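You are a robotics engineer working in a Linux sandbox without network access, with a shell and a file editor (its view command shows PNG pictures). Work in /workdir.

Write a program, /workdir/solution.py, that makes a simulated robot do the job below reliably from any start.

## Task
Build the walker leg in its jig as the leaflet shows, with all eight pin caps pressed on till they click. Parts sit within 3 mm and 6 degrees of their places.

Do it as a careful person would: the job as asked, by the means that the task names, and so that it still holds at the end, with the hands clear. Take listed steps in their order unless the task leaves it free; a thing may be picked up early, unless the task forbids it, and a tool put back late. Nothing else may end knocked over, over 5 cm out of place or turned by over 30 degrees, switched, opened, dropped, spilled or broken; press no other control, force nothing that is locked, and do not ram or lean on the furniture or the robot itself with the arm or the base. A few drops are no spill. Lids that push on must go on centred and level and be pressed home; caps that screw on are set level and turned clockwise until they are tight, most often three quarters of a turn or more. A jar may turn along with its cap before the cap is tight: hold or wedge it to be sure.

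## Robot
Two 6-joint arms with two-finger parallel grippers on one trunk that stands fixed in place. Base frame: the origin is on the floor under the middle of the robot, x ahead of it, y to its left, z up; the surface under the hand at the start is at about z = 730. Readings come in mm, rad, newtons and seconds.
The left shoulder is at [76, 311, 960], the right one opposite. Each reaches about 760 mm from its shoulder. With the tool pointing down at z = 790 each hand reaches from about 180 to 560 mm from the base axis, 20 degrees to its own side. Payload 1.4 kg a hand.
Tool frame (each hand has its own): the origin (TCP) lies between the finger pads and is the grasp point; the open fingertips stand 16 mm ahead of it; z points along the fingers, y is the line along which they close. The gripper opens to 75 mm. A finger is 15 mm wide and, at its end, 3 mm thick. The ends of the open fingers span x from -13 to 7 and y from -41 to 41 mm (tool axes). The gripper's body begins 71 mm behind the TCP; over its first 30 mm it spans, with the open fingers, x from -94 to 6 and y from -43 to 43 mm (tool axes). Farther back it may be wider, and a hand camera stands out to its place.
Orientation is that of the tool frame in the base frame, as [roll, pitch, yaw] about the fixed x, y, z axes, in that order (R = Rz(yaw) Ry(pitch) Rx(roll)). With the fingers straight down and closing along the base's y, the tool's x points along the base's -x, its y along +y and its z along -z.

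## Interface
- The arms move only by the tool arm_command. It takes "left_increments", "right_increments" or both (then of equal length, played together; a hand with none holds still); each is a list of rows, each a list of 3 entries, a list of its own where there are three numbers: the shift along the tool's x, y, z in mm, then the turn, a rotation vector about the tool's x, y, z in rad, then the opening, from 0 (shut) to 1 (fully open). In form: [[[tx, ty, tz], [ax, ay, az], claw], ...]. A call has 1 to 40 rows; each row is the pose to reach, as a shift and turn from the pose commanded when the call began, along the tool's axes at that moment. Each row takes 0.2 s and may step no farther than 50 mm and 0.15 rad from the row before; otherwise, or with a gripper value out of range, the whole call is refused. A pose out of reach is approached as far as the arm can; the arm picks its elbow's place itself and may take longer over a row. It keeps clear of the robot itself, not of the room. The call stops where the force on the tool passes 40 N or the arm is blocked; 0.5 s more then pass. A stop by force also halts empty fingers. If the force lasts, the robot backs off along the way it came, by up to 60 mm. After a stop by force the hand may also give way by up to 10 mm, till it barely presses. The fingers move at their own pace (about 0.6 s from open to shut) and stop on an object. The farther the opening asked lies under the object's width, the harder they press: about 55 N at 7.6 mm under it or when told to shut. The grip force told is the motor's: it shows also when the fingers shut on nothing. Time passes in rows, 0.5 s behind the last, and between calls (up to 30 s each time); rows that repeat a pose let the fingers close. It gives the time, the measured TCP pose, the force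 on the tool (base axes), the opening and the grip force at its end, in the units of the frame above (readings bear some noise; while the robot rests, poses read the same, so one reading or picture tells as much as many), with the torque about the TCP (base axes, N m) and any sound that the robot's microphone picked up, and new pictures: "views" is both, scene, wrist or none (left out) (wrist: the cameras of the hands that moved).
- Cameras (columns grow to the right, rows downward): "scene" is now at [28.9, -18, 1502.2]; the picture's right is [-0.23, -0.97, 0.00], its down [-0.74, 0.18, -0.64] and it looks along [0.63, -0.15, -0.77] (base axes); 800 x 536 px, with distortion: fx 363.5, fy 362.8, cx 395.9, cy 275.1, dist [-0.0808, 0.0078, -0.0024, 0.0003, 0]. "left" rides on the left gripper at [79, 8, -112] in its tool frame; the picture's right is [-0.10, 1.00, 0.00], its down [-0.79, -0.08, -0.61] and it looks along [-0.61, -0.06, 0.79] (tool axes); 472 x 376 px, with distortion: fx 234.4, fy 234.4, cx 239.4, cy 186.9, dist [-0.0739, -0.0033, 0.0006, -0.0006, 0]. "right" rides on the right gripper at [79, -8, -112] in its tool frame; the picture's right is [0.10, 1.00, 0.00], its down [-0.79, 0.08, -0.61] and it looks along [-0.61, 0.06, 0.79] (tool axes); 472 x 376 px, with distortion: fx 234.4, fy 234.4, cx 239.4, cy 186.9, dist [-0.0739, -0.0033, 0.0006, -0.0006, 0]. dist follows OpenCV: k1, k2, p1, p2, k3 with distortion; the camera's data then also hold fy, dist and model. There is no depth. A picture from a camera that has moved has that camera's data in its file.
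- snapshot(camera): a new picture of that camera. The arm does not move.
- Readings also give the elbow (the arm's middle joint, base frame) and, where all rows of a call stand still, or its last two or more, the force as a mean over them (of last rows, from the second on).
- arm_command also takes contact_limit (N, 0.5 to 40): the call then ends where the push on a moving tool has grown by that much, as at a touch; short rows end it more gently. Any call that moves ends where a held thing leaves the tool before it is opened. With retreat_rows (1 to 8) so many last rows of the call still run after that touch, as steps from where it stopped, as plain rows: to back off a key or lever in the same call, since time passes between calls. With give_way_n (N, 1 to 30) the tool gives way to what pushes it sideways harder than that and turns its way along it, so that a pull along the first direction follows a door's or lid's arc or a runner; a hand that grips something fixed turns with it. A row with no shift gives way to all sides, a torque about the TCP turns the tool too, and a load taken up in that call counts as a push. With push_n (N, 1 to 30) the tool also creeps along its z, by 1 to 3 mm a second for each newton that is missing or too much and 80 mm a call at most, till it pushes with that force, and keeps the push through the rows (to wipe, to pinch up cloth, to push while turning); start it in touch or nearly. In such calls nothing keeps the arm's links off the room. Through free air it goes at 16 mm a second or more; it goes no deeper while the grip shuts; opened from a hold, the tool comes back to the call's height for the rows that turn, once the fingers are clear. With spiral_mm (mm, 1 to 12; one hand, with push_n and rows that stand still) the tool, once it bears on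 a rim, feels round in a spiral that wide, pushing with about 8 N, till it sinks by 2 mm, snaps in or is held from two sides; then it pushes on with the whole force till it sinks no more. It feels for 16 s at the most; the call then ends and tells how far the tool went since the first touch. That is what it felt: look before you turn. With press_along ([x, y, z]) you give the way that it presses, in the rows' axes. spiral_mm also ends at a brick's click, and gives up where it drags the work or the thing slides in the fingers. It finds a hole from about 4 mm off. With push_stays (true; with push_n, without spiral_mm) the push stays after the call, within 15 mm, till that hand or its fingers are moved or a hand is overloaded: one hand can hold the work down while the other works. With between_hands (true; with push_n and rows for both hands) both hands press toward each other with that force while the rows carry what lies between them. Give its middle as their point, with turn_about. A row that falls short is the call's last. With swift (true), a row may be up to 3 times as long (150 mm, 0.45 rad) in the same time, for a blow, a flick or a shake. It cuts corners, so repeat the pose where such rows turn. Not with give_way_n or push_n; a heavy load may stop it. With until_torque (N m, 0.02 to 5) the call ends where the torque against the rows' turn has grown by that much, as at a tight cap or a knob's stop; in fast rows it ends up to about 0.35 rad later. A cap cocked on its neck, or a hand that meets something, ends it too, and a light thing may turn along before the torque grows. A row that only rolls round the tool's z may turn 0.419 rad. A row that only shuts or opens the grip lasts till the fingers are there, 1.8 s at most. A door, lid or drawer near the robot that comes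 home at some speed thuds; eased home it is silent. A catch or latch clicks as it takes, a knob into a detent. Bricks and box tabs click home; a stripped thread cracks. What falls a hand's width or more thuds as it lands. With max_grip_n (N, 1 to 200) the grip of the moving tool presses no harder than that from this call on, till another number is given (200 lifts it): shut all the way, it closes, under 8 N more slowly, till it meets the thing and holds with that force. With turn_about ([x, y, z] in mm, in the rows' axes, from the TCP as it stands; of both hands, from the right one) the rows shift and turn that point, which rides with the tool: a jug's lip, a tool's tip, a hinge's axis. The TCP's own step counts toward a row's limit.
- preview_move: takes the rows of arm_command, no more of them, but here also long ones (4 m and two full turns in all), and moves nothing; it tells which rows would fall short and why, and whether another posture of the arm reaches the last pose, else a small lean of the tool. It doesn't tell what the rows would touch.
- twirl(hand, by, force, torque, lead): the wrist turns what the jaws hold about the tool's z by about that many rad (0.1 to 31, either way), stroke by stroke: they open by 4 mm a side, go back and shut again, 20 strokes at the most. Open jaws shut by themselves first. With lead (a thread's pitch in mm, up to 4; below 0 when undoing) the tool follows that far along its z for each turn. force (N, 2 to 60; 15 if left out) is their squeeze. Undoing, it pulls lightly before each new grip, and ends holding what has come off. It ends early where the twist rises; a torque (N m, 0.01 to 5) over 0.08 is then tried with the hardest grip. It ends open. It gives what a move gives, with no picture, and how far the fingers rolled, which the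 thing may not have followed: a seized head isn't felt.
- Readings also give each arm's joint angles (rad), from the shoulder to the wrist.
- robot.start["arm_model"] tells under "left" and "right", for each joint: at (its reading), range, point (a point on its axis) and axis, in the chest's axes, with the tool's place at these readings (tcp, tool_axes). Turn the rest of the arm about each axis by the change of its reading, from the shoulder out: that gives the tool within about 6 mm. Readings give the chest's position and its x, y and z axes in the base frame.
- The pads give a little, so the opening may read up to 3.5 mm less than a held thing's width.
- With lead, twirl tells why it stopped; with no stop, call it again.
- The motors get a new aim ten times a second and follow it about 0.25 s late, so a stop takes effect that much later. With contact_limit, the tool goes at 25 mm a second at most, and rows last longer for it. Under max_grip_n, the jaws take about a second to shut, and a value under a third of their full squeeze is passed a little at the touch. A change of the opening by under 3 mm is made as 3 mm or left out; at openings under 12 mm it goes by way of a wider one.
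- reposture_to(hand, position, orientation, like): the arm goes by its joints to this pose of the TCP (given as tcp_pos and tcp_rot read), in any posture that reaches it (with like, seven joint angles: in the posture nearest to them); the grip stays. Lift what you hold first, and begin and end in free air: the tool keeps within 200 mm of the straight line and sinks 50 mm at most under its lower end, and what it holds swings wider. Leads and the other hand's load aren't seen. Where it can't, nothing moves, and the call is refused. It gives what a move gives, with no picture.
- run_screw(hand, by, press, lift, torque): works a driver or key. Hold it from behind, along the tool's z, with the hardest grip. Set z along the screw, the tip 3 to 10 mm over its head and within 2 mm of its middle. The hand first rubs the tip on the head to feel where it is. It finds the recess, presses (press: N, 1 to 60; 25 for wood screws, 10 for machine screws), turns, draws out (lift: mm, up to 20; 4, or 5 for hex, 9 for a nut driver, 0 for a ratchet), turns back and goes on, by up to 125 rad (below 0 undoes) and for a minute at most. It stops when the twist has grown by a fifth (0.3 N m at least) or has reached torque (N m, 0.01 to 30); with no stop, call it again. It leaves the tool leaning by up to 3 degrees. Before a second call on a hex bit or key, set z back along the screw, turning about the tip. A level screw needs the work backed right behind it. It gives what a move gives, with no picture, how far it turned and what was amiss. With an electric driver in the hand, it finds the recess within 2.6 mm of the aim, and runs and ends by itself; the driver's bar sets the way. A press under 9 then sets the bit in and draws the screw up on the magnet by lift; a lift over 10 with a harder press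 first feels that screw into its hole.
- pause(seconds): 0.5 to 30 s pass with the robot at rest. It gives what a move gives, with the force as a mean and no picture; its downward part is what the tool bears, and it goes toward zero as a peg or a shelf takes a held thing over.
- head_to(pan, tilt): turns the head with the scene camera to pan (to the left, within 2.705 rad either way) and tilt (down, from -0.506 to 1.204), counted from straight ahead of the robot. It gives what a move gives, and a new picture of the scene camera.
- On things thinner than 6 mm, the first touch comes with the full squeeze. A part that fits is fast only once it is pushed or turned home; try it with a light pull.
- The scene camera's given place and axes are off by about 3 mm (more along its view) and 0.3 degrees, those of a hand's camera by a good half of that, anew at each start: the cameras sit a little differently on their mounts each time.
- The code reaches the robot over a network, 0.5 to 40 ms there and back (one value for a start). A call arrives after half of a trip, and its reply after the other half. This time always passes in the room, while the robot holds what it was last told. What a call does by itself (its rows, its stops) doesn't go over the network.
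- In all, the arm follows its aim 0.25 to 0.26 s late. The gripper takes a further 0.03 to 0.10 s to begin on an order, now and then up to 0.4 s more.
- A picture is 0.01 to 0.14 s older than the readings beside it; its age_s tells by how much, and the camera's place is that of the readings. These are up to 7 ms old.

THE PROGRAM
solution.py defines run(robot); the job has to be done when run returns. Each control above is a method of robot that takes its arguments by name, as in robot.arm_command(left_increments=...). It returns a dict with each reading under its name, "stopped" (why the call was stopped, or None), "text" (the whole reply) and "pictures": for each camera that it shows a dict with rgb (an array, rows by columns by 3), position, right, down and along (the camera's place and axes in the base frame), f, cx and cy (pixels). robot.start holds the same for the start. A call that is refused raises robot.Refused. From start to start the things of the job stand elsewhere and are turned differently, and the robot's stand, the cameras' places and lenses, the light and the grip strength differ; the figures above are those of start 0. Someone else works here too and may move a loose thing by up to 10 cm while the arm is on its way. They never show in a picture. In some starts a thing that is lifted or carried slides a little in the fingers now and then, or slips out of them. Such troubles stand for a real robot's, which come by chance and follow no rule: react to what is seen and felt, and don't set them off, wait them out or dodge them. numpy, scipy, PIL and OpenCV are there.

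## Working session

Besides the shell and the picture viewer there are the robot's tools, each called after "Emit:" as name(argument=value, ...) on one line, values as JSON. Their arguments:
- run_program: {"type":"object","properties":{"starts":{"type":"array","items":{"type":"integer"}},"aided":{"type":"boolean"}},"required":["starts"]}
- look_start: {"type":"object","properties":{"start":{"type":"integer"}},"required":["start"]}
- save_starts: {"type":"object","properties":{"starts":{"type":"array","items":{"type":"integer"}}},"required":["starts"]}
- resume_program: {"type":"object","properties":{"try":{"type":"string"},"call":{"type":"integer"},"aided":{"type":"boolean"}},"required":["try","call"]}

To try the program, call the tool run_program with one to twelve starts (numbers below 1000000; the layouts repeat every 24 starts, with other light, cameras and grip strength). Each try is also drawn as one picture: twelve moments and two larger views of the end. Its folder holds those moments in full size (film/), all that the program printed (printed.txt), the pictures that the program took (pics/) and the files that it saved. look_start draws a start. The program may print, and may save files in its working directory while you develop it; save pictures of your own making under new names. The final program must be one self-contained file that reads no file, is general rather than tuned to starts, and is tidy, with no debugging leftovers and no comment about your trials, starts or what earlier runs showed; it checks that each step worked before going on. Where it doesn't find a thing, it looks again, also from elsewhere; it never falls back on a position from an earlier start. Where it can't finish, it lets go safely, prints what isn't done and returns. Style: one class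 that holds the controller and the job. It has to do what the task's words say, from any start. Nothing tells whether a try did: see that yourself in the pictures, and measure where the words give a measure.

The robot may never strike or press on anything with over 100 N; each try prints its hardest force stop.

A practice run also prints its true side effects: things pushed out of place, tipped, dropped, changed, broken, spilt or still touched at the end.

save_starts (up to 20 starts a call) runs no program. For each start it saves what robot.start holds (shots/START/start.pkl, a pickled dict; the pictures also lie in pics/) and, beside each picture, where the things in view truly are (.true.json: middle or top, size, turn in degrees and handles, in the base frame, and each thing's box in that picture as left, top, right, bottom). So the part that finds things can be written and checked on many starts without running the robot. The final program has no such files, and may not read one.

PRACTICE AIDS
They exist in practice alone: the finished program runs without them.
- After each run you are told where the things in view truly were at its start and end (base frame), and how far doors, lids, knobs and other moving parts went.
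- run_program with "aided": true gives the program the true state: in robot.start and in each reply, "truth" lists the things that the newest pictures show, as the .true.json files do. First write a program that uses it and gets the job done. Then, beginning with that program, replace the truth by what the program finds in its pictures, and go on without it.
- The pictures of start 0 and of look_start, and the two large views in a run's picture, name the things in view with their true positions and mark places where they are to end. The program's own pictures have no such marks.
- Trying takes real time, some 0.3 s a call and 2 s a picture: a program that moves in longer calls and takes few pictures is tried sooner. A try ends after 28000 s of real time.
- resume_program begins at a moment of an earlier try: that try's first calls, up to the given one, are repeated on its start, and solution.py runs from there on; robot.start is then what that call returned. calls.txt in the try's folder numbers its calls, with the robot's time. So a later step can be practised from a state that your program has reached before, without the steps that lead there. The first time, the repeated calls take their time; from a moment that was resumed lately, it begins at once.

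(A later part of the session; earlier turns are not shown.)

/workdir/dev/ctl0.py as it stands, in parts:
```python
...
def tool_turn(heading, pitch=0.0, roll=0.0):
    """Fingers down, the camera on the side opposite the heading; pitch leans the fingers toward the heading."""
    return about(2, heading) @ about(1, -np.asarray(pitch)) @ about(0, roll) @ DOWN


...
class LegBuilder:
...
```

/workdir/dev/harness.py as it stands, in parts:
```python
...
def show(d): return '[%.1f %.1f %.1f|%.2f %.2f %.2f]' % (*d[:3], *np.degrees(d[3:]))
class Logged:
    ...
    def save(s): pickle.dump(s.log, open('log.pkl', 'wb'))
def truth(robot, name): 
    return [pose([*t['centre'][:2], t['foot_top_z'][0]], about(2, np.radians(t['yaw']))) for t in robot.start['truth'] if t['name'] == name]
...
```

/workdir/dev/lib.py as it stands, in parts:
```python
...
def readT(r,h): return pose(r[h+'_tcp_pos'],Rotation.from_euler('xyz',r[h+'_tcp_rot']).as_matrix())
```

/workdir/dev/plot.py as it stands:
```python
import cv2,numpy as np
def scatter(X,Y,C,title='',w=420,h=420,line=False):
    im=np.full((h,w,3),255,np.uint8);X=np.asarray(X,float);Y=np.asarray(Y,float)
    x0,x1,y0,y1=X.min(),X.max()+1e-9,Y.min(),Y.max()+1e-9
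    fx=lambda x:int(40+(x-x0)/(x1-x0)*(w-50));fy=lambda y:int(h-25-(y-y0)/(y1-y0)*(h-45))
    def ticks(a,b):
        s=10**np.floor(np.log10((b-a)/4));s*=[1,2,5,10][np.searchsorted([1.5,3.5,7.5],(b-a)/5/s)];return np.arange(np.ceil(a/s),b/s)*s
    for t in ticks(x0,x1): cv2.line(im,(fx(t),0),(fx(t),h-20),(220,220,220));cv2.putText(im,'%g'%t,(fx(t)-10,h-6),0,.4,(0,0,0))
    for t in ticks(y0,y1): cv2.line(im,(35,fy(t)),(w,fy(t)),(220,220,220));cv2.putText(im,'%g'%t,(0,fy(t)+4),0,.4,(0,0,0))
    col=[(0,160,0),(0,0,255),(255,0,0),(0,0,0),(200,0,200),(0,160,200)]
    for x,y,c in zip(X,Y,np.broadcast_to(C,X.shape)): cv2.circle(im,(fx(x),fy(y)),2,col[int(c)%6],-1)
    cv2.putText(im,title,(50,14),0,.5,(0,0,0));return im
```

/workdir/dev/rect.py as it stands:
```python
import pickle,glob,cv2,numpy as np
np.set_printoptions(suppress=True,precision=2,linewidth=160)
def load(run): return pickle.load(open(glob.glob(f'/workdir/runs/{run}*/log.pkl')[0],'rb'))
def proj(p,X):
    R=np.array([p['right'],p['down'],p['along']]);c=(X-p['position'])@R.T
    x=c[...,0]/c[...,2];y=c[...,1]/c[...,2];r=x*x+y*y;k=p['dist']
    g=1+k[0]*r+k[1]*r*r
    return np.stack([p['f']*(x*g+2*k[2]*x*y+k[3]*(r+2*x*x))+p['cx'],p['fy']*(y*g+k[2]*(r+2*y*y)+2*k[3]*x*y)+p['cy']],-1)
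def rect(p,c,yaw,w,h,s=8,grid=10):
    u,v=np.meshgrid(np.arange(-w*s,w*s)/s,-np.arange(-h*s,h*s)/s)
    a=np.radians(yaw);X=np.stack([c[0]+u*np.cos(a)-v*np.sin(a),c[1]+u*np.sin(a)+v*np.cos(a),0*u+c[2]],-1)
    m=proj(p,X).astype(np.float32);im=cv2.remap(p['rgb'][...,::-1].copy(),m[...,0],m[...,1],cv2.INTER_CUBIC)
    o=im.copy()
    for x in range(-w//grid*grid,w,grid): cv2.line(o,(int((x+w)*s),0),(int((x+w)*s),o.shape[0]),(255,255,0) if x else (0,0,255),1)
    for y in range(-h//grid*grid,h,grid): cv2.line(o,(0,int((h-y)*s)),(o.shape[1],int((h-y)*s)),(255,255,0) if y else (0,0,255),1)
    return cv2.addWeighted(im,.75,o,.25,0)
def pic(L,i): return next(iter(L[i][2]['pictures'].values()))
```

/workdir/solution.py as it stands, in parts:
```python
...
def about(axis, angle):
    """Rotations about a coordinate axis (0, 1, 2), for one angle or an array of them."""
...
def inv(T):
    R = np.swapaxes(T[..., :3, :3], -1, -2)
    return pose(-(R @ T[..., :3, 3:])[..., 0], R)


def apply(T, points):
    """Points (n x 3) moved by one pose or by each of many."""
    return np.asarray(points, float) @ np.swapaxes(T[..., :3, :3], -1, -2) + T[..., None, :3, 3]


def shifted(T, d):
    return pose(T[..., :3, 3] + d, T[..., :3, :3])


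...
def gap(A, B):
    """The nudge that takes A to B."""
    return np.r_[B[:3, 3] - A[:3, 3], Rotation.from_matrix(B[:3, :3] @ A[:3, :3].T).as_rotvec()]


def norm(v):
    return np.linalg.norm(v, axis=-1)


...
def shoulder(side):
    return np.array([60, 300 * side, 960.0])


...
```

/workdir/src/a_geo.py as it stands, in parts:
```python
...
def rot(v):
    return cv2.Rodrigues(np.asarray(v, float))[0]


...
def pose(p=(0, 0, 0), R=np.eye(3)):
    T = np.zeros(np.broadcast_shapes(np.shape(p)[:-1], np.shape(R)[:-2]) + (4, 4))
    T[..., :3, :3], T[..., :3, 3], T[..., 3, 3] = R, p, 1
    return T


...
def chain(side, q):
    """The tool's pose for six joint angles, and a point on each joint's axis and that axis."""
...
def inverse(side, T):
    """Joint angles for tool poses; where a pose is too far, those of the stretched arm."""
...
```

```bash
cd /workdir && cat dev/ctl0.py dev/plan0.py dev/act0.py dev/harness.py dev/x2.py dev/lib.py dev/calls.py
```

```text
DOWN = np.diag([-1.0, 1.0, -1.0])


def tool_turn(heading, pitch=0.0, roll=0.0):
    """Fingers down, the camera on the side opposite the heading; pitch leans the fingers toward the heading."""
    return about(2, heading) @ about(1, -np.asarray(pitch)) @ about(0, roll) @ DOWN


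def reach_margin(q):
    return np.minimum(q - LIMITS[0], LIMITS[1] - q).min(-1)


class LegBuilder:
    def __init__(self, robot):
        self.robot = robot
        self.arms = [Record(name=name, side=side, error=ERROR_MEAN.copy(), doubt=np.diag(ERROR_SPREAD ** 2), q=None, aim=None,
                            lag=0.0, claw=1.0, held=None) for name, side in (('left', 1), ('right', -1))]
        self.note(robot.start)
        for arm in self.arms:
            arm.mount = inv(forward(arm.side, arm.q)) @ make_view(robot.start['pictures'][arm.name]).T

    def note(self, reply):
        """Takes in the readings of a reply."""
        for arm in self.arms:
            read = pose(reply[arm.name + '_tcp_pos'], Rotation.from_euler('xyz', reply[arm.name + '_tcp_rot']).as_matrix())
            q = inverse(arm.side, read)
            moved = np.zeros(6) if arm.q is None else q - arm.q
            arm.aim = q if arm.aim is None else q + np.clip(arm.aim - q, -1.6 * STICTION, 1.6 * STICTION)
            arm.lag = np.clip(arm.lag - moved[0], -SHOULDER_PLAY, SHOULDER_PLAY)
            keep = np.ones(30)
            keep[REST] = np.exp(-norm(moved) / 0.5)
            arm.error *= keep
            arm.doubt = arm.doubt * np.outer(keep, keep) + np.diag((1 - keep ** 2) * ERROR_SPREAD ** 2)
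            arm.q, arm.load = q, gravity(arm.side, q)
            arm.width, arm.force = reply[arm.name + '_gripper_width'], np.array(reply[arm.name + '_contact_force'])
        return reply

    def tool(self, arm, error=None):
        return true_tool(arm.side, arm.q + np.r_[arm.lag, np.zeros(5)], arm.error if error is None else error, arm.load)

    def camera(self, arm, error=None):
        error = arm.error if error is None else error
        return self.tool(arm, error) @ nudged(arm.mount, error[MOUNT])

    def joints(self, arm, T):
        q = joints_for(arm.side, T, arm.error)
        return joints_for(arm.side, T, arm.error, gravity(arm.side, q))

    def send(self, arm, aims, **options):
        """Plays the joint aims as rows of one call."""
        back = inv(forward(arm.side, arm.aim))
        steps = [gap(np.eye(4), back @ forward(arm.side, q)) for q in aims]
        rows = [[s[:3].tolist(), s[3:].tolist(), float(arm.claw)] for s in steps]
        arm.aim = aims[-1]
        return self.note(self.robot.arm_command(**{arm.name + '_increments': rows}, views='none', **options))

    def follow(self, arm, path, pace=1.0, **options):
        aims, q = [], arm.aim
        for goal in path:
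            d = gap(forward(arm.side, q), forward(arm.side, goal))
            n = int(max(norm(d[:3]) / 35, norm(d[3:]) / 0.12, np.abs(goal - q).max() / 0.12) / pace) + 1
            aims += list(np.linspace(q, goal, n + 1)[1:])
            q = goal
        for i in range(0, len(aims), 22):
            reply = self.send(arm, aims[i:i + 22], **options)
        return reply

    def aim_for(self, arm, T):
        """The aim that brings the tool to T, with the joints' friction and play allowed for."""
        q = self.joints(arm, T)
        move = q - arm.q - np.r_[arm.lag, np.zeros(5)]
        push = np.sign(move) * (STICTION + np.r_[SHOULDER_PLAY, np.zeros(5)])
        return np.where(np.abs(move) > [4e-4, 4e-4, 6e-4, 1e-3, 1e-3, 2e-3], q + push, arm.aim)

    def look(self, arm):
        view = make_view(self.robot.snapshot(camera=arm.name)['pictures'][arm.name])
        view.T = self.camera(arm)
        mask_hand(view, self.tool(arm), arm.width)
        return view

    def sight_jig(self, arm, view, search=False):
        """Finds the jig in a hand camera's picture and learns the arm's errors from it."""
        bodies, others = self.built, [(arm.held.kind.body, self.tool(arm) @ arm.held.grip)] if arm.held else []
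        if search:
            starts = [slide(view, bodies, self.jig @ pose(R=about(2, a)), 40)[0] for a in np.radians([-6, -3, 0, 3, 6])]
            found = max((fit(view, bodies, T, belief(15, 0.1), (9, 9) + COARSE) for T in starts + [self.jig]), key=lambda f: f.score)
        else:
            found = fit(view, bodies, self.jig, belief(3, 0.015), (5, 4) + FINE, others)
        view.found = found
        if found.score < 0.3 or found.count < 40:
            return False
        seen, error = inv(view.T) @ found.T, arm.error
        for _ in range(3):
            miss = lambda e: gap(self.jig, self.camera(arm, e) @ seen)
            r = miss(error)
            J = np.array([(miss(error + d) - r) / 1e-5 for d in 1e-5 * np.eye(30)]).T
            S = J @ arm.doubt @ J.T + np.linalg.inv(found.info) * 1.5
            gain = arm.doubt @ J.T @ np.linalg.inv(S)
            r = r + J @ (arm.error - error)
            error = arm.error - gain @ r
        view.chi = r @ np.linalg.solve(S, r)
        if view.chi > 40:
            return False
        arm.error, arm.doubt = error, arm.doubt - gain @ S @ gain.T
        view.T = self.camera(arm)
        return True

    def go(self, arm, T, **options):
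        return self.follow(arm, [self.aim_for(arm, T)], **options)

    def calibrate(self, arm):
        centre = apply(self.jig, [(0, 0, 15)])[0]
        d = centre - shoulder(arm.side)
        heading = np.arctan2(d[1], d[0])
        sight = unit(np.array([-0.36, 0, 0.93]))
        for turn, pitch, roll, far in ((0, .1, 0, 300), (-.9, .2, 0, 240), (-1.6, 0, .4, 220), (-.7, .6, -.2, 220), (0, -.2, 0, 220), (.7, .6, .2, 220), (1.6, 0, -.4, 220), (.9, .1, 0, 220)):
            R = tool_turn(heading + turn, pitch, roll)
            T = pose(centre - R @ (arm.mount[:3, 3] + far * sight), R)
            q = self.joints(arm, T)
            if reach_margin(q) < .03 or trunk_gap(T) < 20:
                print('skip', turn, q); continue
            self.follow(arm, [q])
            view = self.look(arm)
            before = self.tool(arm)
            ok = self.sight_jig(arm, view, True)
            print('cal', turn, ok, 'score %.2f n %.0f chi %.1f' % (view.found.score, view.found.count, getattr(view, 'chi', -1)), show(gap(before, self.tool(arm))))
        print(np.degrees(arm.error[:12]), show(arm.error[STAND]), show(arm.error[MOUNT]))

    # ------------------------------------------------------------ planning

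    def relief(self, without=None):
        board = apply(self.board, np.c_[rounded(*BOARD_SIZE / 2, 1), np.zeros(24)])
        back = board[:, 0].max() + 105
        patches = [(board, BOARD), (np.array([(back, -750), (950, -750), (950, 750), (back, 750)]), BOARD + 230)]
        patches += [patch for body, T in self.built for patch in patches_of(body, self.jig @ T)]
        patches += [(thing.ring, thing.top) for thing in self.loose if thing is not without]
        return relief_of(patches)

    def grasp_costs(self, arm, relief, places, grasps, widths, rise, play, care=1.0):
        """For each grasp, its least cost over the places that the part may have, and the tool's pose for that."""
        T = places[:, None] @ grasps
        cost = posture_cost(arm.side, arm.error, T, rise, care)
        cost[T[..., 2, 3] - 16 * np.abs(T[..., 2, 2]) < TABLE] = np.inf
        k = np.nonzero(np.isfinite(cost))
        cost[k] += room_cost(relief, T[k], widths[k[1]], play)
        best, each = cost.argmin(0), np.arange(len(grasps))
        return cost[best, each], T[best, each]

    def goal_costs(self, arm, relief, kind, grasps, widths):
        places = np.concatenate([self.jig @ seat @ kind.symmetries for seat in self.open_seats(kind.name)])
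        return self.grasp_costs(arm, relief, shifted(places, (6 if kind.name == 'sole' else 0) * Z), grasps, widths, 35, 7, 1.5)

    def spots(self, relief, kind):
        """Poses on the board, in several turns, round which there is room for a part."""
        flat = np.uint8(np.abs(relief.sharp - BOARD) < 0.5)
        room = cv2.distanceTransform(flat, cv2.DIST_L2, 3)
        p = grid(np.arange(260, 620, 20), np.arange(-340, 341, 20), [BOARD])
        room = at(room, relief_pixels(p))
        p = p[room > min(kind.radius + (35 if kind.name == 'cap' else 14), room.max() - 4)]
        return pose(p[::len(p) // 30 + 1, None], about(2, np.arange(24) * np.pi / 12)).reshape(-1, 4, 4)

    def route(self, kind, holds, relief):
        """Chooses among the holds (arm, grasps, widths, costs) and says where the part goes next.

        Gives the arm, the number of the grasp, the part's next place and whether that is its seat.
        """
        best = Record(cost=np.inf)
        for arm, grasps, widths, costs in holds:
            cost, T = self.goal_costs(arm, relief, kind, grasps, widths)
            i = (cost + costs).argmin()
            if cost[i] + costs[i] < best.cost:
                best = Record(cost=cost[i] + costs[i], arm=arm, index=i, place=T[i] @ inv(grasps[i]), seat=True)
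        if best.cost < REGRASP_COST + min(hold[3].min() for hold in holds):
            return best
        spots = self.spots(relief, kind)
        finals = [(arm, kind.costs + self.goal_costs(arm, relief, kind, kind.grasps, kind.widths)[0]) for arm in self.arms]

        def at_spots(arm, attitude, grasps, widths, costs, play):
            """The cheapest grasp at each spot, and its cost."""
            costs = costs + room_cost(FLAT, attitude @ grasps, widths, play)
            few = cheapest_of_each_turn(grasps, costs)
            if not len(few):
                return np.zeros(len(spots), int), np.full(len(spots), np.inf)
            cost = posture_cost(arm.side, arm.error, spots[:, None] @ (attitude @ grasps[few]), 45) + costs[few]
            return few[cost.argmin(1)], cost.min(1)

        onward = {}
        for release, rest, penalty in kind.lays:
            key = rest.tobytes()
            if key not in onward:
                ahead = np.min([at_spots(arm, rest @ S, kind.grasps, kind.widths, costs, 18)[1]
                                for arm, costs in finals for S in kind.symmetries[:1 if kind.name == 'cap' else None]], 0)
                onward[key] = np.minimum(ahead, 30 + 10 * (rest[2, 2] == 0) + norm(spots[:, :2, 3] - [380, 0]) / 50)
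            for arm, grasps, widths, costs in holds:
                raised = shifted(release, 1.5 * Z)
                index, cost = at_spots(arm, raised, grasps, widths, costs, 7)
                cost += onward[key] + penalty + REGRASP_COST
                for j in np.argsort(cost)[:40]:
                    if cost[j] >= best.cost:
                        break
                    if np.isfinite(room_cost(relief, spots[j] @ raised @ grasps[index[j]], widths[index[j]], 7)):
                        best = Record(cost=cost[j], arm=arm, index=index[j], place=spots[j] @ raised, seat=False)
        return best if best.cost < np.inf else None

    def plan_pick(self, thing, arms):
        kind, relief, holds, tools = thing.kind, self.relief(thing), [], {}
        for arm in arms:
            cost, T = self.grasp_costs(arm, relief, thing.T @ kind.symmetries, kind.grasps, kind.widths, 40, 14)
            k = np.flatnonzero(np.isfinite(cost))
            if len(k):
                holds.append((arm, kind.grasps[k], kind.widths[k], cost[k] + kind.costs[k] + 0.7 * (arm is not self.busy)))
                tools[arm.name] = T[k], kind.widths[k], kind.grasps[k]
        plan = self.route(kind, holds, relief) if holds else None
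        if plan:
            plan.tool, plan.width, plan.grasp = (a[plan.index] for a in tools[plan.arm.name])
        return plan

    def open_seats(self, name):
        return [seat.T for seat in self.seats if seat.name == name and not seat.filled]

    # ------------------------------------------------------------ moving

    def true_poses(self, arm, q):
        return stand(arm.side, arm.error) @ forward(arm.side, q + arm.error[OFFSET] + arm.error[SAG] * arm.load)

    def travel(self, arm, T, relief):
        """Goes up as far as need be, across and down to T."""
        end = self.joints(arm, T)
        q = np.linspace(arm.q, end, int(np.abs(end - arm.q).max() / 0.06) + 2)
        line, lift = self.true_poses(arm, q), np.zeros((len(q), 3))
        load = apply(arm.held.grip, arm.held.kind.body.hull) if arm.held else np.zeros((1, 3))
        for turn in range(4):
            poses = self.true_poses(arm, q)
            room = np.minimum(np.min(hand_room(relief, poses, arm.width), 0), headroom(relief.blunt, apply(poses, load)))
            trunk = trunk_gap(poses)
            if turn == 0:
                least = min(20, trunk[0], trunk[-1])
            want = np.c_[np.maximum(least - trunk, 0), np.zeros(len(q)), np.clip(16 - room, 0, 120)]
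            if want.max() < 2:
                break
            lift += cv2.dilate(want, np.ones((5, 1), np.uint8))
            q = np.clip(joints_for(arm.side, shifted(line, lift), arm.error, arm.load), LIMITS[0] + 0.03, LIMITS[1] - 0.03)
        return self.follow(arm, [*q, end])

    def settle(self, arm, T, across, height, tries=4):
        for _ in range(tries):
            self.go(arm, T, pace=0.5)
            e = gap(T, self.tool(arm))
            if norm(e[:2]) < across and abs(e[2]) < height:
                break
        print('   settle', _ + 1, show(e))
        return e

    def set_opening(self, arm, width, rows=3):
        arm.claw = float(np.clip(width / OPEN, 0, 1))
        return self.send(arm, [arm.aim] * rows)

    def press(self, arm, force, rows=5, **options):
        down = (-self.tool(arm)[2, :3]).tolist()
        return self.send(arm, [arm.aim] * rows, push_n=force, press_along=down, **options)

    def pick(self, thing, plan):
        arm, kind, relief = plan.arm, thing.kind, self.relief()
        arm.claw = 1.0
        inner = inv(thing.T) @ plan.tool
        self.travel(arm, shifted(plan.tool, 45 * Z), relief)
        view = self.look(arm)
        body = [(kind.body, np.eye(4))]
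        found = fit(view, body, thing.T, belief((6, 6, 1), (0.01, 0.01, 0.01 if kind.name == 'cap' else 0.1)), COARSE)
        print('  pre', kind.name, '%.2f' % found.score, show(gap(thing.T, found.T)))
        thing.T = found.T
        arm.claw = min(1, (plan.width + 20) / OPEN)
        self.settle(arm, thing.T @ inner, 2, 1)
        view = self.look(arm)
        found = fit(view, body, thing.T, belief((2, 2, 1), 0.01))
        print('  at', '%.2f' % found.score, show(gap(thing.T, found.T)), 'F', arm.force)
        overlay(view, [(kind.body, found.T)], name='o%d' % (len(self.robot.log) - 1))
        grip = inv(self.tool(arm)) @ found.T
        r = self.set_opening(arm, 0, 6)
        print('  closed', arm.width, r[arm.name + '_grasp_force'], arm.force)
        at_pads = apply(inv(inner), [(0, 0, 0)])[0]
        grip[1, 3] = at_pads[1]
        arm.held = Record(kind=kind, grip=grip, width=plan.width)
        self.loose = [t for t in self.loose if t is not thing]
        self.go(arm, shifted(self.tool(arm), 35 * Z))
        self.check_grip(arm, self.look(arm))

    def check_grip(self, arm, view):
        tool, held = self.tool(arm), arm.held
        found = fit(view, [(held.kind.body, np.eye(4))], tool @ held.grip, belief((1, 2, 1), (0.01, 0.02, 0.02), tool[:3, :3]), (5, 4) + FINE)
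        print('  held %.2f n %.0f' % (found.score, found.count), show(gap(held.grip, inv(tool) @ found.T)), arm.width)
        held.grip = inv(tool) @ found.T
        overlay(view, [(held.kind.body, found.T)] + [(b, self.jig @ T) for b, T in self.built], name='o%d' % (len(self.robot.log) - 1))

    def insert(self, arm, seat, place, entry, force=12, off=(0, 0, 0)):
        self.travel(arm, shifted(place, (entry + 22) * Z) @ inv(arm.held.grip), self.relief())
        for height in (12, 4):
            self.settle(arm, shifted(place, (entry + height) * Z + off) @ inv(arm.held.grip), 3 if height > 5 else 1, 3 if height > 5 else 2)
            view = self.look(arm)
            before = self.tool(arm)
            ok = self.sight_jig(arm, view)
            print('  jig', ok, '%.2f n %.0f' % (view.found.score, view.found.count), show(gap(before, self.tool(arm))))
            self.check_grip(arm, view)
            print('  off', show(gap(place, self.tool(arm) @ arm.held.grip)))
        r = self.press(arm, force, spiral_mm=3)
        print('  pressed', show(gap(place, self.tool(arm) @ arm.held.grip)), arm.force, r['stopped'], r['t'], [(k, v) for k, v in r.items() if k not in self.robot.start and k != 'truth'])
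        view = self.look(arm); self.sight_jig(arm, view); self.check_grip(arm, view)
        print('  off', show(gap(place, self.tool(arm) @ arm.held.grip)))
        kind, T = arm.held.kind, self.tool(arm) @ arm.held.grip
        self.set_opening(arm, arm.held.width + 8)
        arm.held = None
        print('  open', show(gap(place, self.tool(arm) @ inv(self.tool(arm)) @ T)), arm.force)
        self.go(arm, shifted(self.tool(arm), 45 * Z))
        self.set_opening(arm, OPEN)
        view = self.look(arm); self.sight_jig(arm, view)
        found = fit(view, [(kind.body, np.eye(4))], T, belief(3, 0.03), (5, 4) + FINE, [(b, self.jig @ T) for b, T in self.built])
        print('  RESULT %.2f' % found.score, show(gap(place, found.T)))
        overlay(view, [(kind.body, found.T)] + [(b, self.jig @ T) for b, T in self.built], name='o%d' % (len(self.robot.log) - 1))
        seat.filled = True
        self.built.append((kind.body, inv(self.jig) @ found.T))


import pickle, time, traceback, os
np.set_printoptions(suppress=True, precision=2, linewidth=170)
def show(d): return '[%.1f %.1f %.1f|%.2f %.2f %.2f]' % (*d[:3], *np.degrees(d[3:]))
class Logged:
    def __init__(s, robot): s.r = robot; s.start = robot.start; s.Refused = robot.Refused; s.log = [('start', {}, robot.start)]
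    def __getattr__(s, name):
        def f(**k):
            r = getattr(s.r, name)(**k); s.log.append((name, k, r)); return r
        return f
    def save(s): pickle.dump(s.log, open('log.pkl', 'wb'))
def truth(robot, name): 
    return [pose([*t['centre'][:2], t['foot_top_z'][0]], about(2, np.radians(t['yaw']))) for t in robot.start['truth'] if t['name'] == name]
def overlay(view, bodies, others=(), sc=3, name=None):
    im = cv2.resize((255 * (view.rgb[..., ::-1] / 255.) ** .7).astype(np.uint8), None, fx=sc, fy=sc, interpolation=cv2.INTER_CUBIC)
    for i, b in enumerate(bodies):
        e = seen_edges(view, [b], [o for o in bodies if o is not b])
        for x, y in (project(view, e[:, :3]) + .5) * sc - .5: cv2.circle(im, (int(x * 16), int(y * 16)), 12, (255, 0, 255), -1, cv2.LINE_AA, 4)
    if name: cv2.imwrite(name + '.jpg', im[:270 * sc])
    return im
NAME={'hip block':'hip','knee block':'knee','foot block':'foot','foot sole':'sole','thigh link':'thigh','shin link':'shin','pin cap':'cap'}
def run(robot):
    robot = Logged(robot); b = LegBuilder(robot); K = catalogue()
    try:
        b.jig = truth(robot, 'leg jig')[0]; b.built = [(SHAPES['jig'], np.eye(4))]; b.board = b.jig @ pose([-2, 38, 0]); b.seats = seats_of_leg(); b.busy = None; b.loose = []
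        for n, k in NAME.items():
            for T in truth(robot, n):
                p = apply(T, K[k].body.hull); b.loose.append(Record(kind=K[k], T=T, ring=convex(p[:, :2]), top=p[:, 2].max()))
        park = lambda a: b.travel(a, pose([250, 480 * a.side, 980], DOWN), b.relief())
        for a in b.arms: park(a)
        for a in b.arms[::-1]: b.calibrate(a); park(a)
        for seat in b.seats[:10]:
            plans = [(b.plan_pick(t, b.arms), t) for t in b.loose if t.kind.name == seat.name]
            plan, thing = min([p for p in plans if p[0]], key=lambda p: p[0].cost)
            print(len(robot.log), seat.name, plan.arm.name, plan.seat, plan.cost, 'lean', np.degrees(np.arccos(-plan.tool[2, 2])))
            if not plan.seat: continue
            if b.busy and b.busy is not plan.arm: park(b.busy)
            b.busy = plan.arm
            b.pick(thing, plan)
            seat = min([s for s in b.seats if s.name == seat.name and not s.filled], key=lambda s: norm((b.jig @ s.T)[:2, 3] - plan.place[:2, 3]))
            place = shifted(plan.place, -6 * Z) if seat.name == 'sole' else plan.place
            b.insert(plan.arm, seat, place, {'sole': 16, 'thigh': 16, 'shin': 16, 'cap': 8}.get(seat.name, 5), 25 if seat.name == 'cap' else 10)
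    except Exception: traceback.print_exc()
    robot.save()
import sys,pickle,time,glob;sys.path.insert(0,'/workdir/dev')
from rect import load
from eng import sheet
from plot import scatter
exec(''.join(open(f).read() for f in sorted(glob.glob('/workdir/src/[a-d]_*.py'))))
exec(open('/workdir/dev/harness.py').read())
def readT(r,h): return pose(r[h+'_tcp_pos'],Rotation.from_euler('xyz',r[h+'_tcp_rot']).as_matrix())
exec(open('/workdir/dev/lib.py').read())
A=load(sys.argv[1]);lo,hi=int(sys.argv[2]),int(sys.argv[3])
for i,e in enumerate(A):
    if not lo<=i<=hi: continue
    n,k,r=e[:3]
    hs=[h for h in('left','right') if h+'_increments' in k]
    if not hs or n!='arm_command': print(i,n,{a:b for a,b in k.items() if 'incr' not in a});continue
    h=hs[0];w=k[h+'_increments']
    print(i,r['t'],h[0],len(w),'d',np.round(w[-1][0],1),'c%.2f'%w[-1][2],{a:b for a,b in k.items() if a not in(h+'_increments','views','press_along')} or '',r[h+'_tcp_pos'],'q',np.delete(r[h+'_joint angles'],2),'F',r[h+'_contact_force'],r[h+'_gripper_width'],r['stopped'] or '',[(a,b) for a,b in r.items() if a not in A[0][2] and not any(s in a for s in('truth','mean force','allow a turn','stops so','stopped in'))] or '')
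```

View /workdir/start0/pics/000_scene.png

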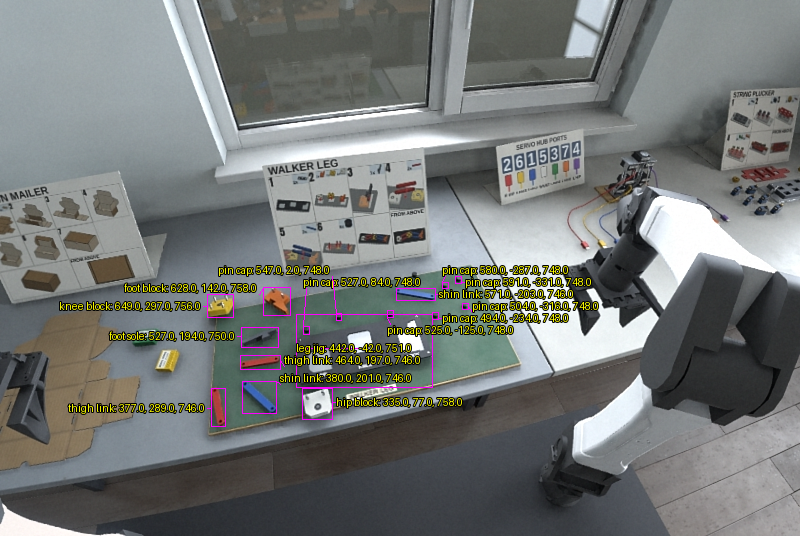

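```bash
cd /workdir && cat > dev/stiff.py <<'EOF'
exec(open('/workdir/dev/lib.py').read())
rows=[]
for run in ('012_start5','010_start1'):
    A=load(run)
    cmd={h:None for h in('left','right')}
    for i,e in enumerate(A):
        n,k,r=e[:3]
        for h,s in(('left',1),('right',-1)):
            if i==0: cmd[h]=readT(r,h); continue
            if n!='arm_command' or h+'_increments' not in k: continue
            w=k[h+'_increments'][-1]
            if cmd[h] is not None: cmd[h]=cmd[h]@pose(w[0],rot(w[1]))
            if r['stopped'] or 'push_n' in k or 'short' in r['text']: cmd[h]=None
            if cmd[h] is None: continue
            q=inverse(s,readT(r,h)); qa=inverse(s,cmd[h])
            T,P,Ax=chain(s,q); F=np.array(r[h+'_contact_force']);M=np.array(r[h+'_moment'])
            tau=np.array([a@(np.cross((T[:3,3]-p)/1000,F)+M) for p,a in zip(P,Ax)])
            rows.append(np.r_[qa-q,tau])
R=np.array(rows);print(len(R))
for j in range(6):
    x,y=R[:,j],R[:,6+j];c=np.polyfit(x,y,1);print(j,c,np.std(y-np.polyval(c,x)),np.std(y),np.percentile(x*1e3,[2,25,50,75,98]))
EOF
python3 dev/stiff.py; python3 dev/calls.py 012_start5 30 75 | cut -c1-230
```

```text
202
0 [-18.82   0.02] 0.30414331033922065 0.308195471757968 [-5.67 -2.82 -1.22  0.87  4.72]
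1 [27.13  0.19] 0.7581254256448925 0.7852760561928182 [-15.36  -6.08   0.21   4.28  11.17]
2 [-35.84   0.29] 1.4195049815660146 1.4672963934032164 [-20.99  -2.85   1.46   6.26  22.43]
3 [28.57  0.2 ] 1.1673096983827458 1.190280524697066 [-16.21  -4.67  -0.32   4.49  20.6 ]
4 [ 0.42 -0.02] 0.11064426544166495 0.11065210655922458 [-7.64 -0.86  1.03  2.49  6.75]
5 [1.11 0.01] 0.12439316955672855 0.12445976440310029 [-7.63 -3.01 -0.75  1.2   7.78]
30 58.9 l 22 d [-279.8  202.  -165.8] c1.00  [404.5, 305.4, 909.8] q [-0.07  0.34  1.69  0.98  1.55  0.29] F [1.4, -0.7, -0.1] 75.0  
31 62.6 l 16 d [ 70.5 209.6 -84.8] c1.00  [258.2, 481.6, 973.4] q [-0.65  0.15  1.7   1.32  1.57 -0.61] F [1.0, 1.2, -0.3] 75.0  
32 67.6 l 22 d [-171.7 -363.4  170. ] c1.00  [436.7, 118.5, 811.3] q [ 0.53  0.79  1.4   0.97  1.55 -1.08] F [-1.9, 0.4, -0.1] 75.0  
33 snapshot {'camera': 'left'}
34 68.7 l 3 d [ 6.8 -1.3 49.4] c0.99  [435.4, 124.1, 763.9] q [ 0.53  0.86  1.48  0.82  1.55 -1.09] F [-0.6, 0.0, 1.5] 75.0  
35 69.4 l 1 d [ -2.    5.1 -10.3] c0.99  [437.3, 124.1, 767.5] q [ 0.52  0.86  1.46  0.84  1.55 -1.09] F [-1.0, 0.4, 0.5] 75.0  
36 70.1 l 1 d [ 2.7 -5.  10.2] c0.99  [436.6, 125.7, 763.9] q [ 0.52  0.86  1.48  0.82  1.55 -1.09] F [1.2, -2.0, 0.8] 75.0  
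37 70.9 l 1 d [ -6.4   3.3 -10.2] c0.99  [437.3, 122.1, 767.4] q [ 0.53  0.86  1.47  0.83  1.55 -1.09] F [4.5, -1.6, -1.6] 75.0  
38 snapshot {'camera': 'left'}
39 72.8 l 6 d [0. 0. 0.] c0.00  [437.4, 121.2, 767.6] q [ 0.53  0.86  1.47  0.83  1.55 -1.09] F [1.5, -0.1, -0.2] 52.9  
40 73.7 l 2 d [  3.3   0.5 -36.5] c0.00  [438.0, 125.0, 802.3] q [ 0.52  0.79  1.44  0.92  1.55 -1.1 ] F [1.2, -1.6, -2.0] 52.9  
41 snapshot {'camera': 'left'}
42 75.9 l 8 d [-113.5  -54.9   -0.1] c0.00  [379.0, 12.5, 810.6] q [ 0.8   0.87  1.25  1.02  1.55 -0.74] F [-2.4, 2.2, -0.3] 52.9  
43 76.6 l 1 d [ 0.7 -2.3 15.2] c0.00  [377.1, 13.3, 797.5] q [ 0.8   0.9   1.27  0.99  1.56 -0.74] F [0.8, -0.7, 0.0] 52.9  
44 snapshot {'camera': 'left'}
45 77.4 l 1 d [3.2 2.5 8.4] c0.00  [378.8, 15.5, 788.6] q [ 0.79  0.9   1.29  0.96  1.55 -0.74] F [0.0, -0.2, 2.7] 52.9  
46 78.1 l 1 d [-1.2  1.1 -3.3] c0.00  [379.8, 15.8, 789.8] q [ 0.79  0.91  1.28  0.97  1.56 -0.74] F [-7.3, 6.0, 1.1] 52.9  
47 78.8 l 1 d [-3.6 -2.3 -0.5] c0.00  [379.3, 12.7, 791.0] q [ 0.8   0.91  1.27  0.97  1.56 -0.73] F [-3.2, 3.8, -0.6] 52.9  
48 snapshot {'camera': 'left'}
49 96.7 l 5 d [0. 0. 0.] c0.00 {'push_n': 10, 'spiral_mm': 3} [379.5, 11.7, 780.3] q [ 0.8   0.94  1.25  0.97  1.56 -0.73] F [-6.3, 6.6, 9.7] 52.9  [('the left tool went since the first touch', [0.2, -0.2, 0.1])]
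50 snapshot {'camera': 'left'}
51 98.5 l 3 d [0. 0. 0.] c0.83  [379.5, 13.1, 782.4] q [ 0.8   0.94  1.25  0.98  1.57 -0.73] F [-0.8, 0.4, 0.6] 61.9  
52 99.4 l 2 d [  1.6   2.8 -47.3] c0.83  [383.2, 13.0, 795.6] q [ 0.79  0.93  1.22  1.02  1.56 -0.73] F [5.8, -6.2, -2.7] 61.9  
53 100.7 l 3 d [0. 0. 0.] c1.00  [383.1, 13.1, 795.4] q [ 0.79  0.93  1.22  1.02  1.57 -0.73] F [1.2, -0.6, -0.7] 74.8  
54 snapshot {'camera': 'left'}
55 103.4 l 10 d [110.2 170.3  -9.4] c1.00  [551.5, 131.5, 810.1] q [ 0.32  1.12  0.76  1.07  1.38 -0.67] F [-4.3, 1.4, 0.4] 74.8  
56 snapshot {'camera': 'left'}
57 104.5 l 3 d [12.2 -3.1 48.4] c0.96  [548.4, 129.3, 762.8] q [ 0.33  1.16  0.88  0.92  1.38 -0.66] F [-0.4, 0.1, 2.3] 71.8  
58 105.2 l 1 d [ -6.2   3.  -11.4] c0.96  [549.1, 128.4, 767.2] q [ 0.33  1.16  0.86  0.94  1.38 -0.66] F [5.6, -2.2, -0.3] 71.8  
59 snapshot {'camera': 'left'}
60 107.1 l 6 d [0. 0. 0.] c0.00  [549.0, 128.5, 766.8] q [ 0.33  1.16  0.86  0.94  1.38 -0.66] F [-0.9, 0.2, 1.1] 51.0  
61 108.0 l 2 d [ -4.6   3.2 -34.9] c0.00  [549.5, 133.0, 798.6] q [ 0.32  1.13  0.8   1.03  1.38 -0.65] F [-0.6, 0.4, -1.1] 51.0  
62 snapshot {'camera': 'left'}
63 113.0 l 22 d [ -85.  -196.7   21.1] c0.00  [433.9, -46.8, 811.7] q [0.73 1.09 0.82 1.06 1.68 0.57] F [-3.0, 3.4, -1.7] 51.0  
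64 114.7 l 6 d [ 23.3 -43.6  -0.8] c0.00  [404.1, -85.3, 808.0] q [0.83 1.09 0.84 1.04 1.75 0.86] F [-1.8, 3.3, -0.4] 51.0  
65 115.4 l 1 d [ 6.3  0.6 15.2] c0.00  [403.2, -87.1, 796.6] q [0.84 1.09 0.88 1.   1.76 0.87] F [0.6, 0.2, 1.0] 51.0  
66 snapshot {'camera': 'left'}
67 116.2 l 1 d [-3.  1.  8.] c0.00  [407.0, -86.7, 785.8] q [0.83 1.12 0.87 0.98 1.74 0.86] F [7.0, -9.5, -0.7] 51.0  
68 116.9 l 1 d [ 2.4 -0.6 -7.5] c0.00  [404.8, -87.1, 787.0] q [0.84 1.11 0.89 0.97 1.75 0.86] F [3.7, -3.4, -0.8] 51.0  
69 117.6 l 1 d [-1.9 -1.3 -3.1] c0.00  [404.2, -86.7, 791.1] q [0.84 1.11 0.86 1.   1.75 0.86] F [-0.6, 1.5, -1.0] 51.0  
70 118.3 l 1 d [1.5 0.9 3.2] c0.00  [404.5, -86.4, 789.8] q [0.84 1.11 0.87 0.99 1.75 0.86] F [-2.3, 4.1, -0.1] 51.0  
71 snapshot {'camera': 'left'}
72 137.5 l 5 d [0. 0. 0.] c0.00 {'push_n': 10, 'spiral_mm': 3} [405.8, -86.3, 779.8] q [0.84 1.04 1.04 0.82 1.76 0.85] F [-5.8, 6.0, 8.9] 51.0  [('the left tool went since the first touch', [0.1, 0.2, -0.2])]
73 snapshot {'camera': 'left'}
74 138.3 l 3 d [0. 0. 0.] c0.80  [405.4, -88.0, 781.5] q [0.84 1.04 1.04 0.83 1.77 0.85] F [2.8, -3.0, -0.6] 60.0 stopped in row 1 (left hand): the force on the tool passed its limit at 40 N (the readings are from after the stop);
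75 139.2 l 2 d [-19.7  -3.  -52.5] c0.80  [407.5, -87.6, 829.0] q [0.84 0.98 0.98 0.94 1.77 0.85] F [4.8, -5.2, -1.8] 60.0  
```

```bash
cd /workdir && cat > dev/stiff.py <<'EOF'
exec(open('/workdir/dev/lib.py').read())
A=load('012_start5')
print(A[49][2]['text'][-900:]); print(A[51][2]['text'][-500:])
for run in ('010_start1',):
    A=load(run)
    cmd={h:None for h in('left','right')};c=0
    for i,e in enumerate(A):
        n,k,r=e[:3]
        for h,s in(('left',1),('right',-1)):
            if i==0: cmd[h]=readT(r,h); continue
            if n!='arm_command' or h+'_increments' not in k: continue
            w=k[h+'_increments'][-1]
            cmd[h]=cmd[h]@pose(w[0],rot(w[1]))
            q=inverse(s,readT(r,h)); qa=inverse(s,cmd[h])
            T,P,Ax=chain(s,q); F=np.array(r[h+'_contact_force']);M=np.array(r[h+'_moment'])
            tau=np.array([a@(np.cross((T[:3,3]-p)/1000,F)+M) for p,a in zip(P,Ax)])
            if 30<i<60: print(i,len(k[h+'_increments']),np.round(w[0],1),np.round((qa-q)*1e3,1),tau)
EOF
python3 dev/stiff.py | cut -c1-900
```

```text
0.3]
left_tcp_rot: [-3.123, -0.012, 1.616]
left_contact_force: [-6.3, 6.6, 9.7]
left_mean force: [-1.04, 1.47, 9.44]
left_moment: [-0.25, 0.06, -0.05]
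left_gripper_width: 52.9
left_grasp_force: 53.7
left_joint angles: [0.799, 0.942, 0.0, 1.253, 0.967, 1.564, -0.726]
left_elbow: [223.0, 131.9, 1115.0]
right_tcp_pos: [253.9, -474.7, 980.5]
right_tcp_rot: [3.115, -0.063, 3.105]
right_contact_force: [0.3, 0.1, 0.6]
right_mean force: [0.1, 0.17, -0.15]
right_moment: [-0.01, -0.01, 0.0]
right_gripper_width: 75.0
right_grasp_force: 0.1
right_joint angles: [-0.63, 0.15, 0.0, 1.674, 1.382, 1.585, -0.593]
right_elbow: [107.7, -335.0, 1221.0]
left joints allow a turn about the tool's z of: [1.222, -2.793]
the left tool went since the first touch: [0.2, -0.2, 0.1]
chest position: [-0.1, 0.0, 959.9]
chest axes: [[1.0, 0.0, 0.0002], [0.0, 1.0, 0.0], [-0.0002, 0.0, 1.0]]
head pan, tilt: [-0.251, 1.115]

right_tcp_rot: [3.115, -0.063, 3.105]
right_contact_force: [-0.4, -0.3, -0.4]
right_mean force: [0.0, -0.17, -0.14]
right_moment: [-0.03, -0.06, -0.01]
right_gripper_width: 75.0
right_grasp_force: 0.1
right_joint angles: [-0.63, 0.15, 0.0, 1.674, 1.382, 1.585, -0.593]
right_elbow: [107.7, -335.0, 1221.0]
left joints allow a turn about the tool's z of: [1.222, -2.793]
chest position: [0.0, 0.0, 959.9]
chest axes: [[1.0, 0.0, 0.0], [0.0, 1.0, 0.0], [0.0, 0.0, 1.0]]
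head pan, tilt: [-0.251, 1.115]
31 5 [ 1.3 -0.2  3.3] [-0.7 -6.6  2.  -4.   2.1 -0.8] [-0.06  0.22 -0.22 -0.39 -0.02 -0.02]
32 5 [ 3.1  0.4 17.3] [-0.2  2.9  9.5 -7.9  3.  -3.2] [-0.11 -0.46 -0.7  -0.48  0.02  0.05]
33 5 [-2.6 -0.3 -7.4] [ -0.6 -12.8  12.8  -5.4   1.8  -2.5] [-0.23 -0.5  -2.38 -2.22  0.01  0.14]
34 5 [0.7 0.1 0.4] [ -1.1 -10.5   5.5  -5.5   0.9  -1.1] [ 0.18 -0.26 -0.79 -0.68 -0.08  0.07]
35 5 [ 2.4  3.9 11.4] [-4.2  7.1 -1.9 -0.5  2.3 -0.8] [-0.13  0.09  0.27  0.23  0.02 -0.01]
36 5 [ -3.4  -4.2 -10.8] [-0.3 -6.9 -2.3  2.7  0.9 -3.4] [ 0.03  0.07 -0.4  -0.48 -0.02  0.04]
37 4 [-24.7 -11.6 -45.8] [ 2.9  9.  -7.1  8.9  1.6  7.7] [ 0.3   1.86  3.06  2.69 -0.09 -0.03]
38 10 [25.5 12.3 37.6] [-2.2 -1.1  0.3  0.5  3.1  0.2] [ 0.31  1.11  1.81  1.2  -0.13  0.06]
39 10 [ 0. -0. -0.] [ 0.1 -3.2  0.7  0.2  2.4  0.5] [ 0.39  0.34  0.43  0.28 -0.14  0.09]
40 10 [ 0. -0. -0.] [-0.2 -2.4  1.3 -1.5  0.5  2.2] [ 0.09 -0.04  0.45  0.51 -0.04 -0.02]
41 10 [ 0. -0. -0.] [-1.  -2.5  8.5 -7.4  2.3 -0.6] [-0.03  0.17  0.63  0.57  0.02 -0.04]
42 10 [ 0.3 -0.2 10. ] [-0.5 -1.   2.2  3.4  1.3 -0.1] [ 0.47 -0.21 -0.92 -0.84 -0.19  0.06]
43 10 [ 0. -0. -0.] [ 2.4  4.3 -2.5  1.1  3.6 -1.3] [ 0.16  1.1   1.85  1.24 -0.03  0.06]
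44 10 [ 0. -0. -0.] [ 1.3 -3.4  1.6 -2.3  3.7 -0.4] [-0.1   1.24  2.34  1.69  0.11 -0.09]
45 10 [ 0.1 -0.1  4. ] [-2.2  0.   3.2  1.  -0.7  0.2] [-0.1  -0.4  -0.26 -0.03  0.06 -0.07]
46 10 [ 0. -0. -0.] [-1.9  0.3 -0.2  6.3 -0.  -1.5] [ 0.11 -0.86 -1.56 -1.15 -0.04  0.  ]
47 8 [ -47.5 -100.8  -47.2] [  1.5   2.6 -16.2  12.2   0.6  -4.5] [-0.35 -0.06 -0.08 -0.1   0.15  0.05]
48 5 [11.8  4.3 24.5] [-5.4 -9.6  4.2 -4.7  1.7 -3.7] [ 0.58 -1.27 -2.83 -2.85 -0.17 -0.24]
49 1 [-0.1  0.9  5.3] [-3.8  4.4  3.8 -1.3  1.4 -2.9] [-0.16  0.62  1.12  1.06  0.03  0.12]
50 1 [ 5.9 -3.4  2.4] [-3.1 -5.   7.5 -6.2  0.6 -4.1] [ 0.14  1.09  2.11  2.01 -0.1   0.18]
51 1 [-7.8 -1.2 -7.7] [ 1.8 -7.5 -6.   0.8  0.6 -0.8] [ 0.24  1.04  1.32  1.01 -0.13  0.12]
52 1 [ 4.3 -2.  18.1] [  2.8   9.8 -16.3   9.    1.2  -1.9] [ 0.27  0.1   0.51  0.59 -0.09  0.09]
53 1 [-1.9  0.6 -3.6] [ 1.6  0.1 14.9 -6.8  1.6 -0.4] [ 0.06  0.83  1.17  0.96 -0.06  0.11]
54 1 [ 0.1 -0.2 -3. ] [ 1.9 -6.1 -2.7  1.4  2.2 -1.7] [-0.49 -0.72 -1.3  -1.2   0.16 -0.15]
55 1 [0.1 0.2 9.3] [  0.8   9.6 -14.9   6.    1.1  -2. ] [-0.59  2.11  3.32  2.8   0.11  0.2 ]
56 1 [ 3.1  3.6 -2.2] [-4.4  6.6 -5.7  8.9 -2.7  1.1] [-0.04  0.64  1.35  1.28 -0.03  0.11]
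57 5 [-16.1  -2.4 -46.2] [  2.2  23.8 -50.2  32.5  -1.6   5.5] [ 0.25  0.09 -0.08 -0.24 -0.05 -0.03]
58 5 [13.1  3.9 25.7] [ -4.8 -18.9  15.3 -16.2   2.2  -2.2] [ 0.09 -0.23 -0.91 -1.05 -0.06 -0.06]
59 5 [-0.4  0.3  2.3] [ -4.3 -15.1  18.8 -15.2   2.1  -2.3] [-0.18 -0.4  -0.79 -0.75  0.07 -0.06]
```

```bash
cd /workdir && python3 - <<'EOF'
import pickle
for s in (1,5):
    import json
    t=json.load(open(f'shots/{s}/pics/000_scene.true.json')) if False else None
EOF
ls shots/5 shots/5/pics; python3 show_truth.py 2>&1 | head -5; cat show_truth.py | head -20
cat > dev/x3.py <<'EOF'
def run(robot):
    robot = Logged(robot); b = LegBuilder(robot)
    readT = lambda r, h: pose(r[h+'_tcp_pos'], Rotation.from_euler('xyz', r[h+'_tcp_rot']).as_matrix())
    arm = b.arms[0]; h = 'left'
    cmd = [readT(robot.start, h)]
    def move(T, n=1, hold=2, tag='', **o):
        d = gap(np.eye(4), inv(cmd[0]) @ T); n = max(n, int(max(norm(d[:3]) / 35, norm(d[3:]) / .1)) + 1)
        rows = [[(d[:3] * u).tolist(), (d[3:] * u).tolist(), 0.0] for u in list(np.arange(1, n + 1) / n) + [1] * hold]
        r = robot.arm_command(left_increments=rows, views='none', **o); cmd[0] = T
        print(tag, 't', r['t'], 'err', show(gap(T, readT(r, h))), 'p', r[h+'_tcp_pos'], 'F', r[h+'_contact_force'], r.get(h+'_mean force'), r['stopped'] or '')
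        return readT(r, h)
    try:
        jig = truth(robot, 'leg jig')[0]
        for spot, pitch in ((apply(jig, [(-30, -40, 18)])[0], 0.0), (apply(jig, [(-30, 48, 18)])[0], 0.6)):
            d = spot - shoulder(1); hd = np.arctan2(d[1], d[0]); R = tool_turn(hd, pitch); out = about(2, hd) @ X; side = about(2, hd) @ Y
            T0 = pose(spot - R @ [2, 0, 16], R)
            print('=== pitch', pitch, spot, inverse(1, T0))
            move(shifted(T0, 90 * Z)); move(shifted(T0, 30 * Z))
            for z in (20, 15, 10, 5, 0, -5, -10, -15, -20, -25): move(shifted(T0, z * Z), tag='z%d' % z)
            for s in (5, 10, 15, 0): move(shifted(T0, -10 * Z + s * side), tag='side%d' % s)
            for s in (-5, -10, -15, 0): move(shifted(T0, -10 * Z + s * out), tag='out%d' % s)
            move(shifted(T0, 40 * Z)); T = move(shifted(T0, 20 * Z))
            for f in (4, 10):
                move(cmd[0], hold=9, tag='push%d' % f, push_n=f, press_along=(-R[2]).tolist())
                move(cmd[0], tag='zero')
                for i in range(3): move(shifted(cmd[0], 10 * Z), tag='up')
                r = robot.log[-1][2]; cmd[0] = readT(r, h)
                move(shifted(T0, 20 * Z), tag='back')
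            move(shifted(cmd[0], 60 * Z))
    except Exception: traceback.print_exc()
    robot.save()
EOF
cat src/[a-d]_*.py dev/ctl0.py dev/harness.py dev/x3.py > solution.py
```

```text
shots/5:
pics
start.pkl

shots/5/pics:
000_left.json
000_left.png
000_left.true.json
000_right.json
000_right.png
000_right.true.json
000_scene.json
000_scene.png
000_scene.true.json
import json,sys
for s in sys.argv[1:]:
    d=json.load(open(f'shots/{s}/pics/000_scene.true.json'))
    print('start',s,[k for k in d if k!='things'])
    for t in d['things']:
        print('  ',t['name'],t['centre'],t['size'],t['yaw'],t['tilt'],t['foot_top_z'],{k:v for k,v in t.items() if k not in('name','centre','size','yaw','tilt','foot_top_z','box')})
```

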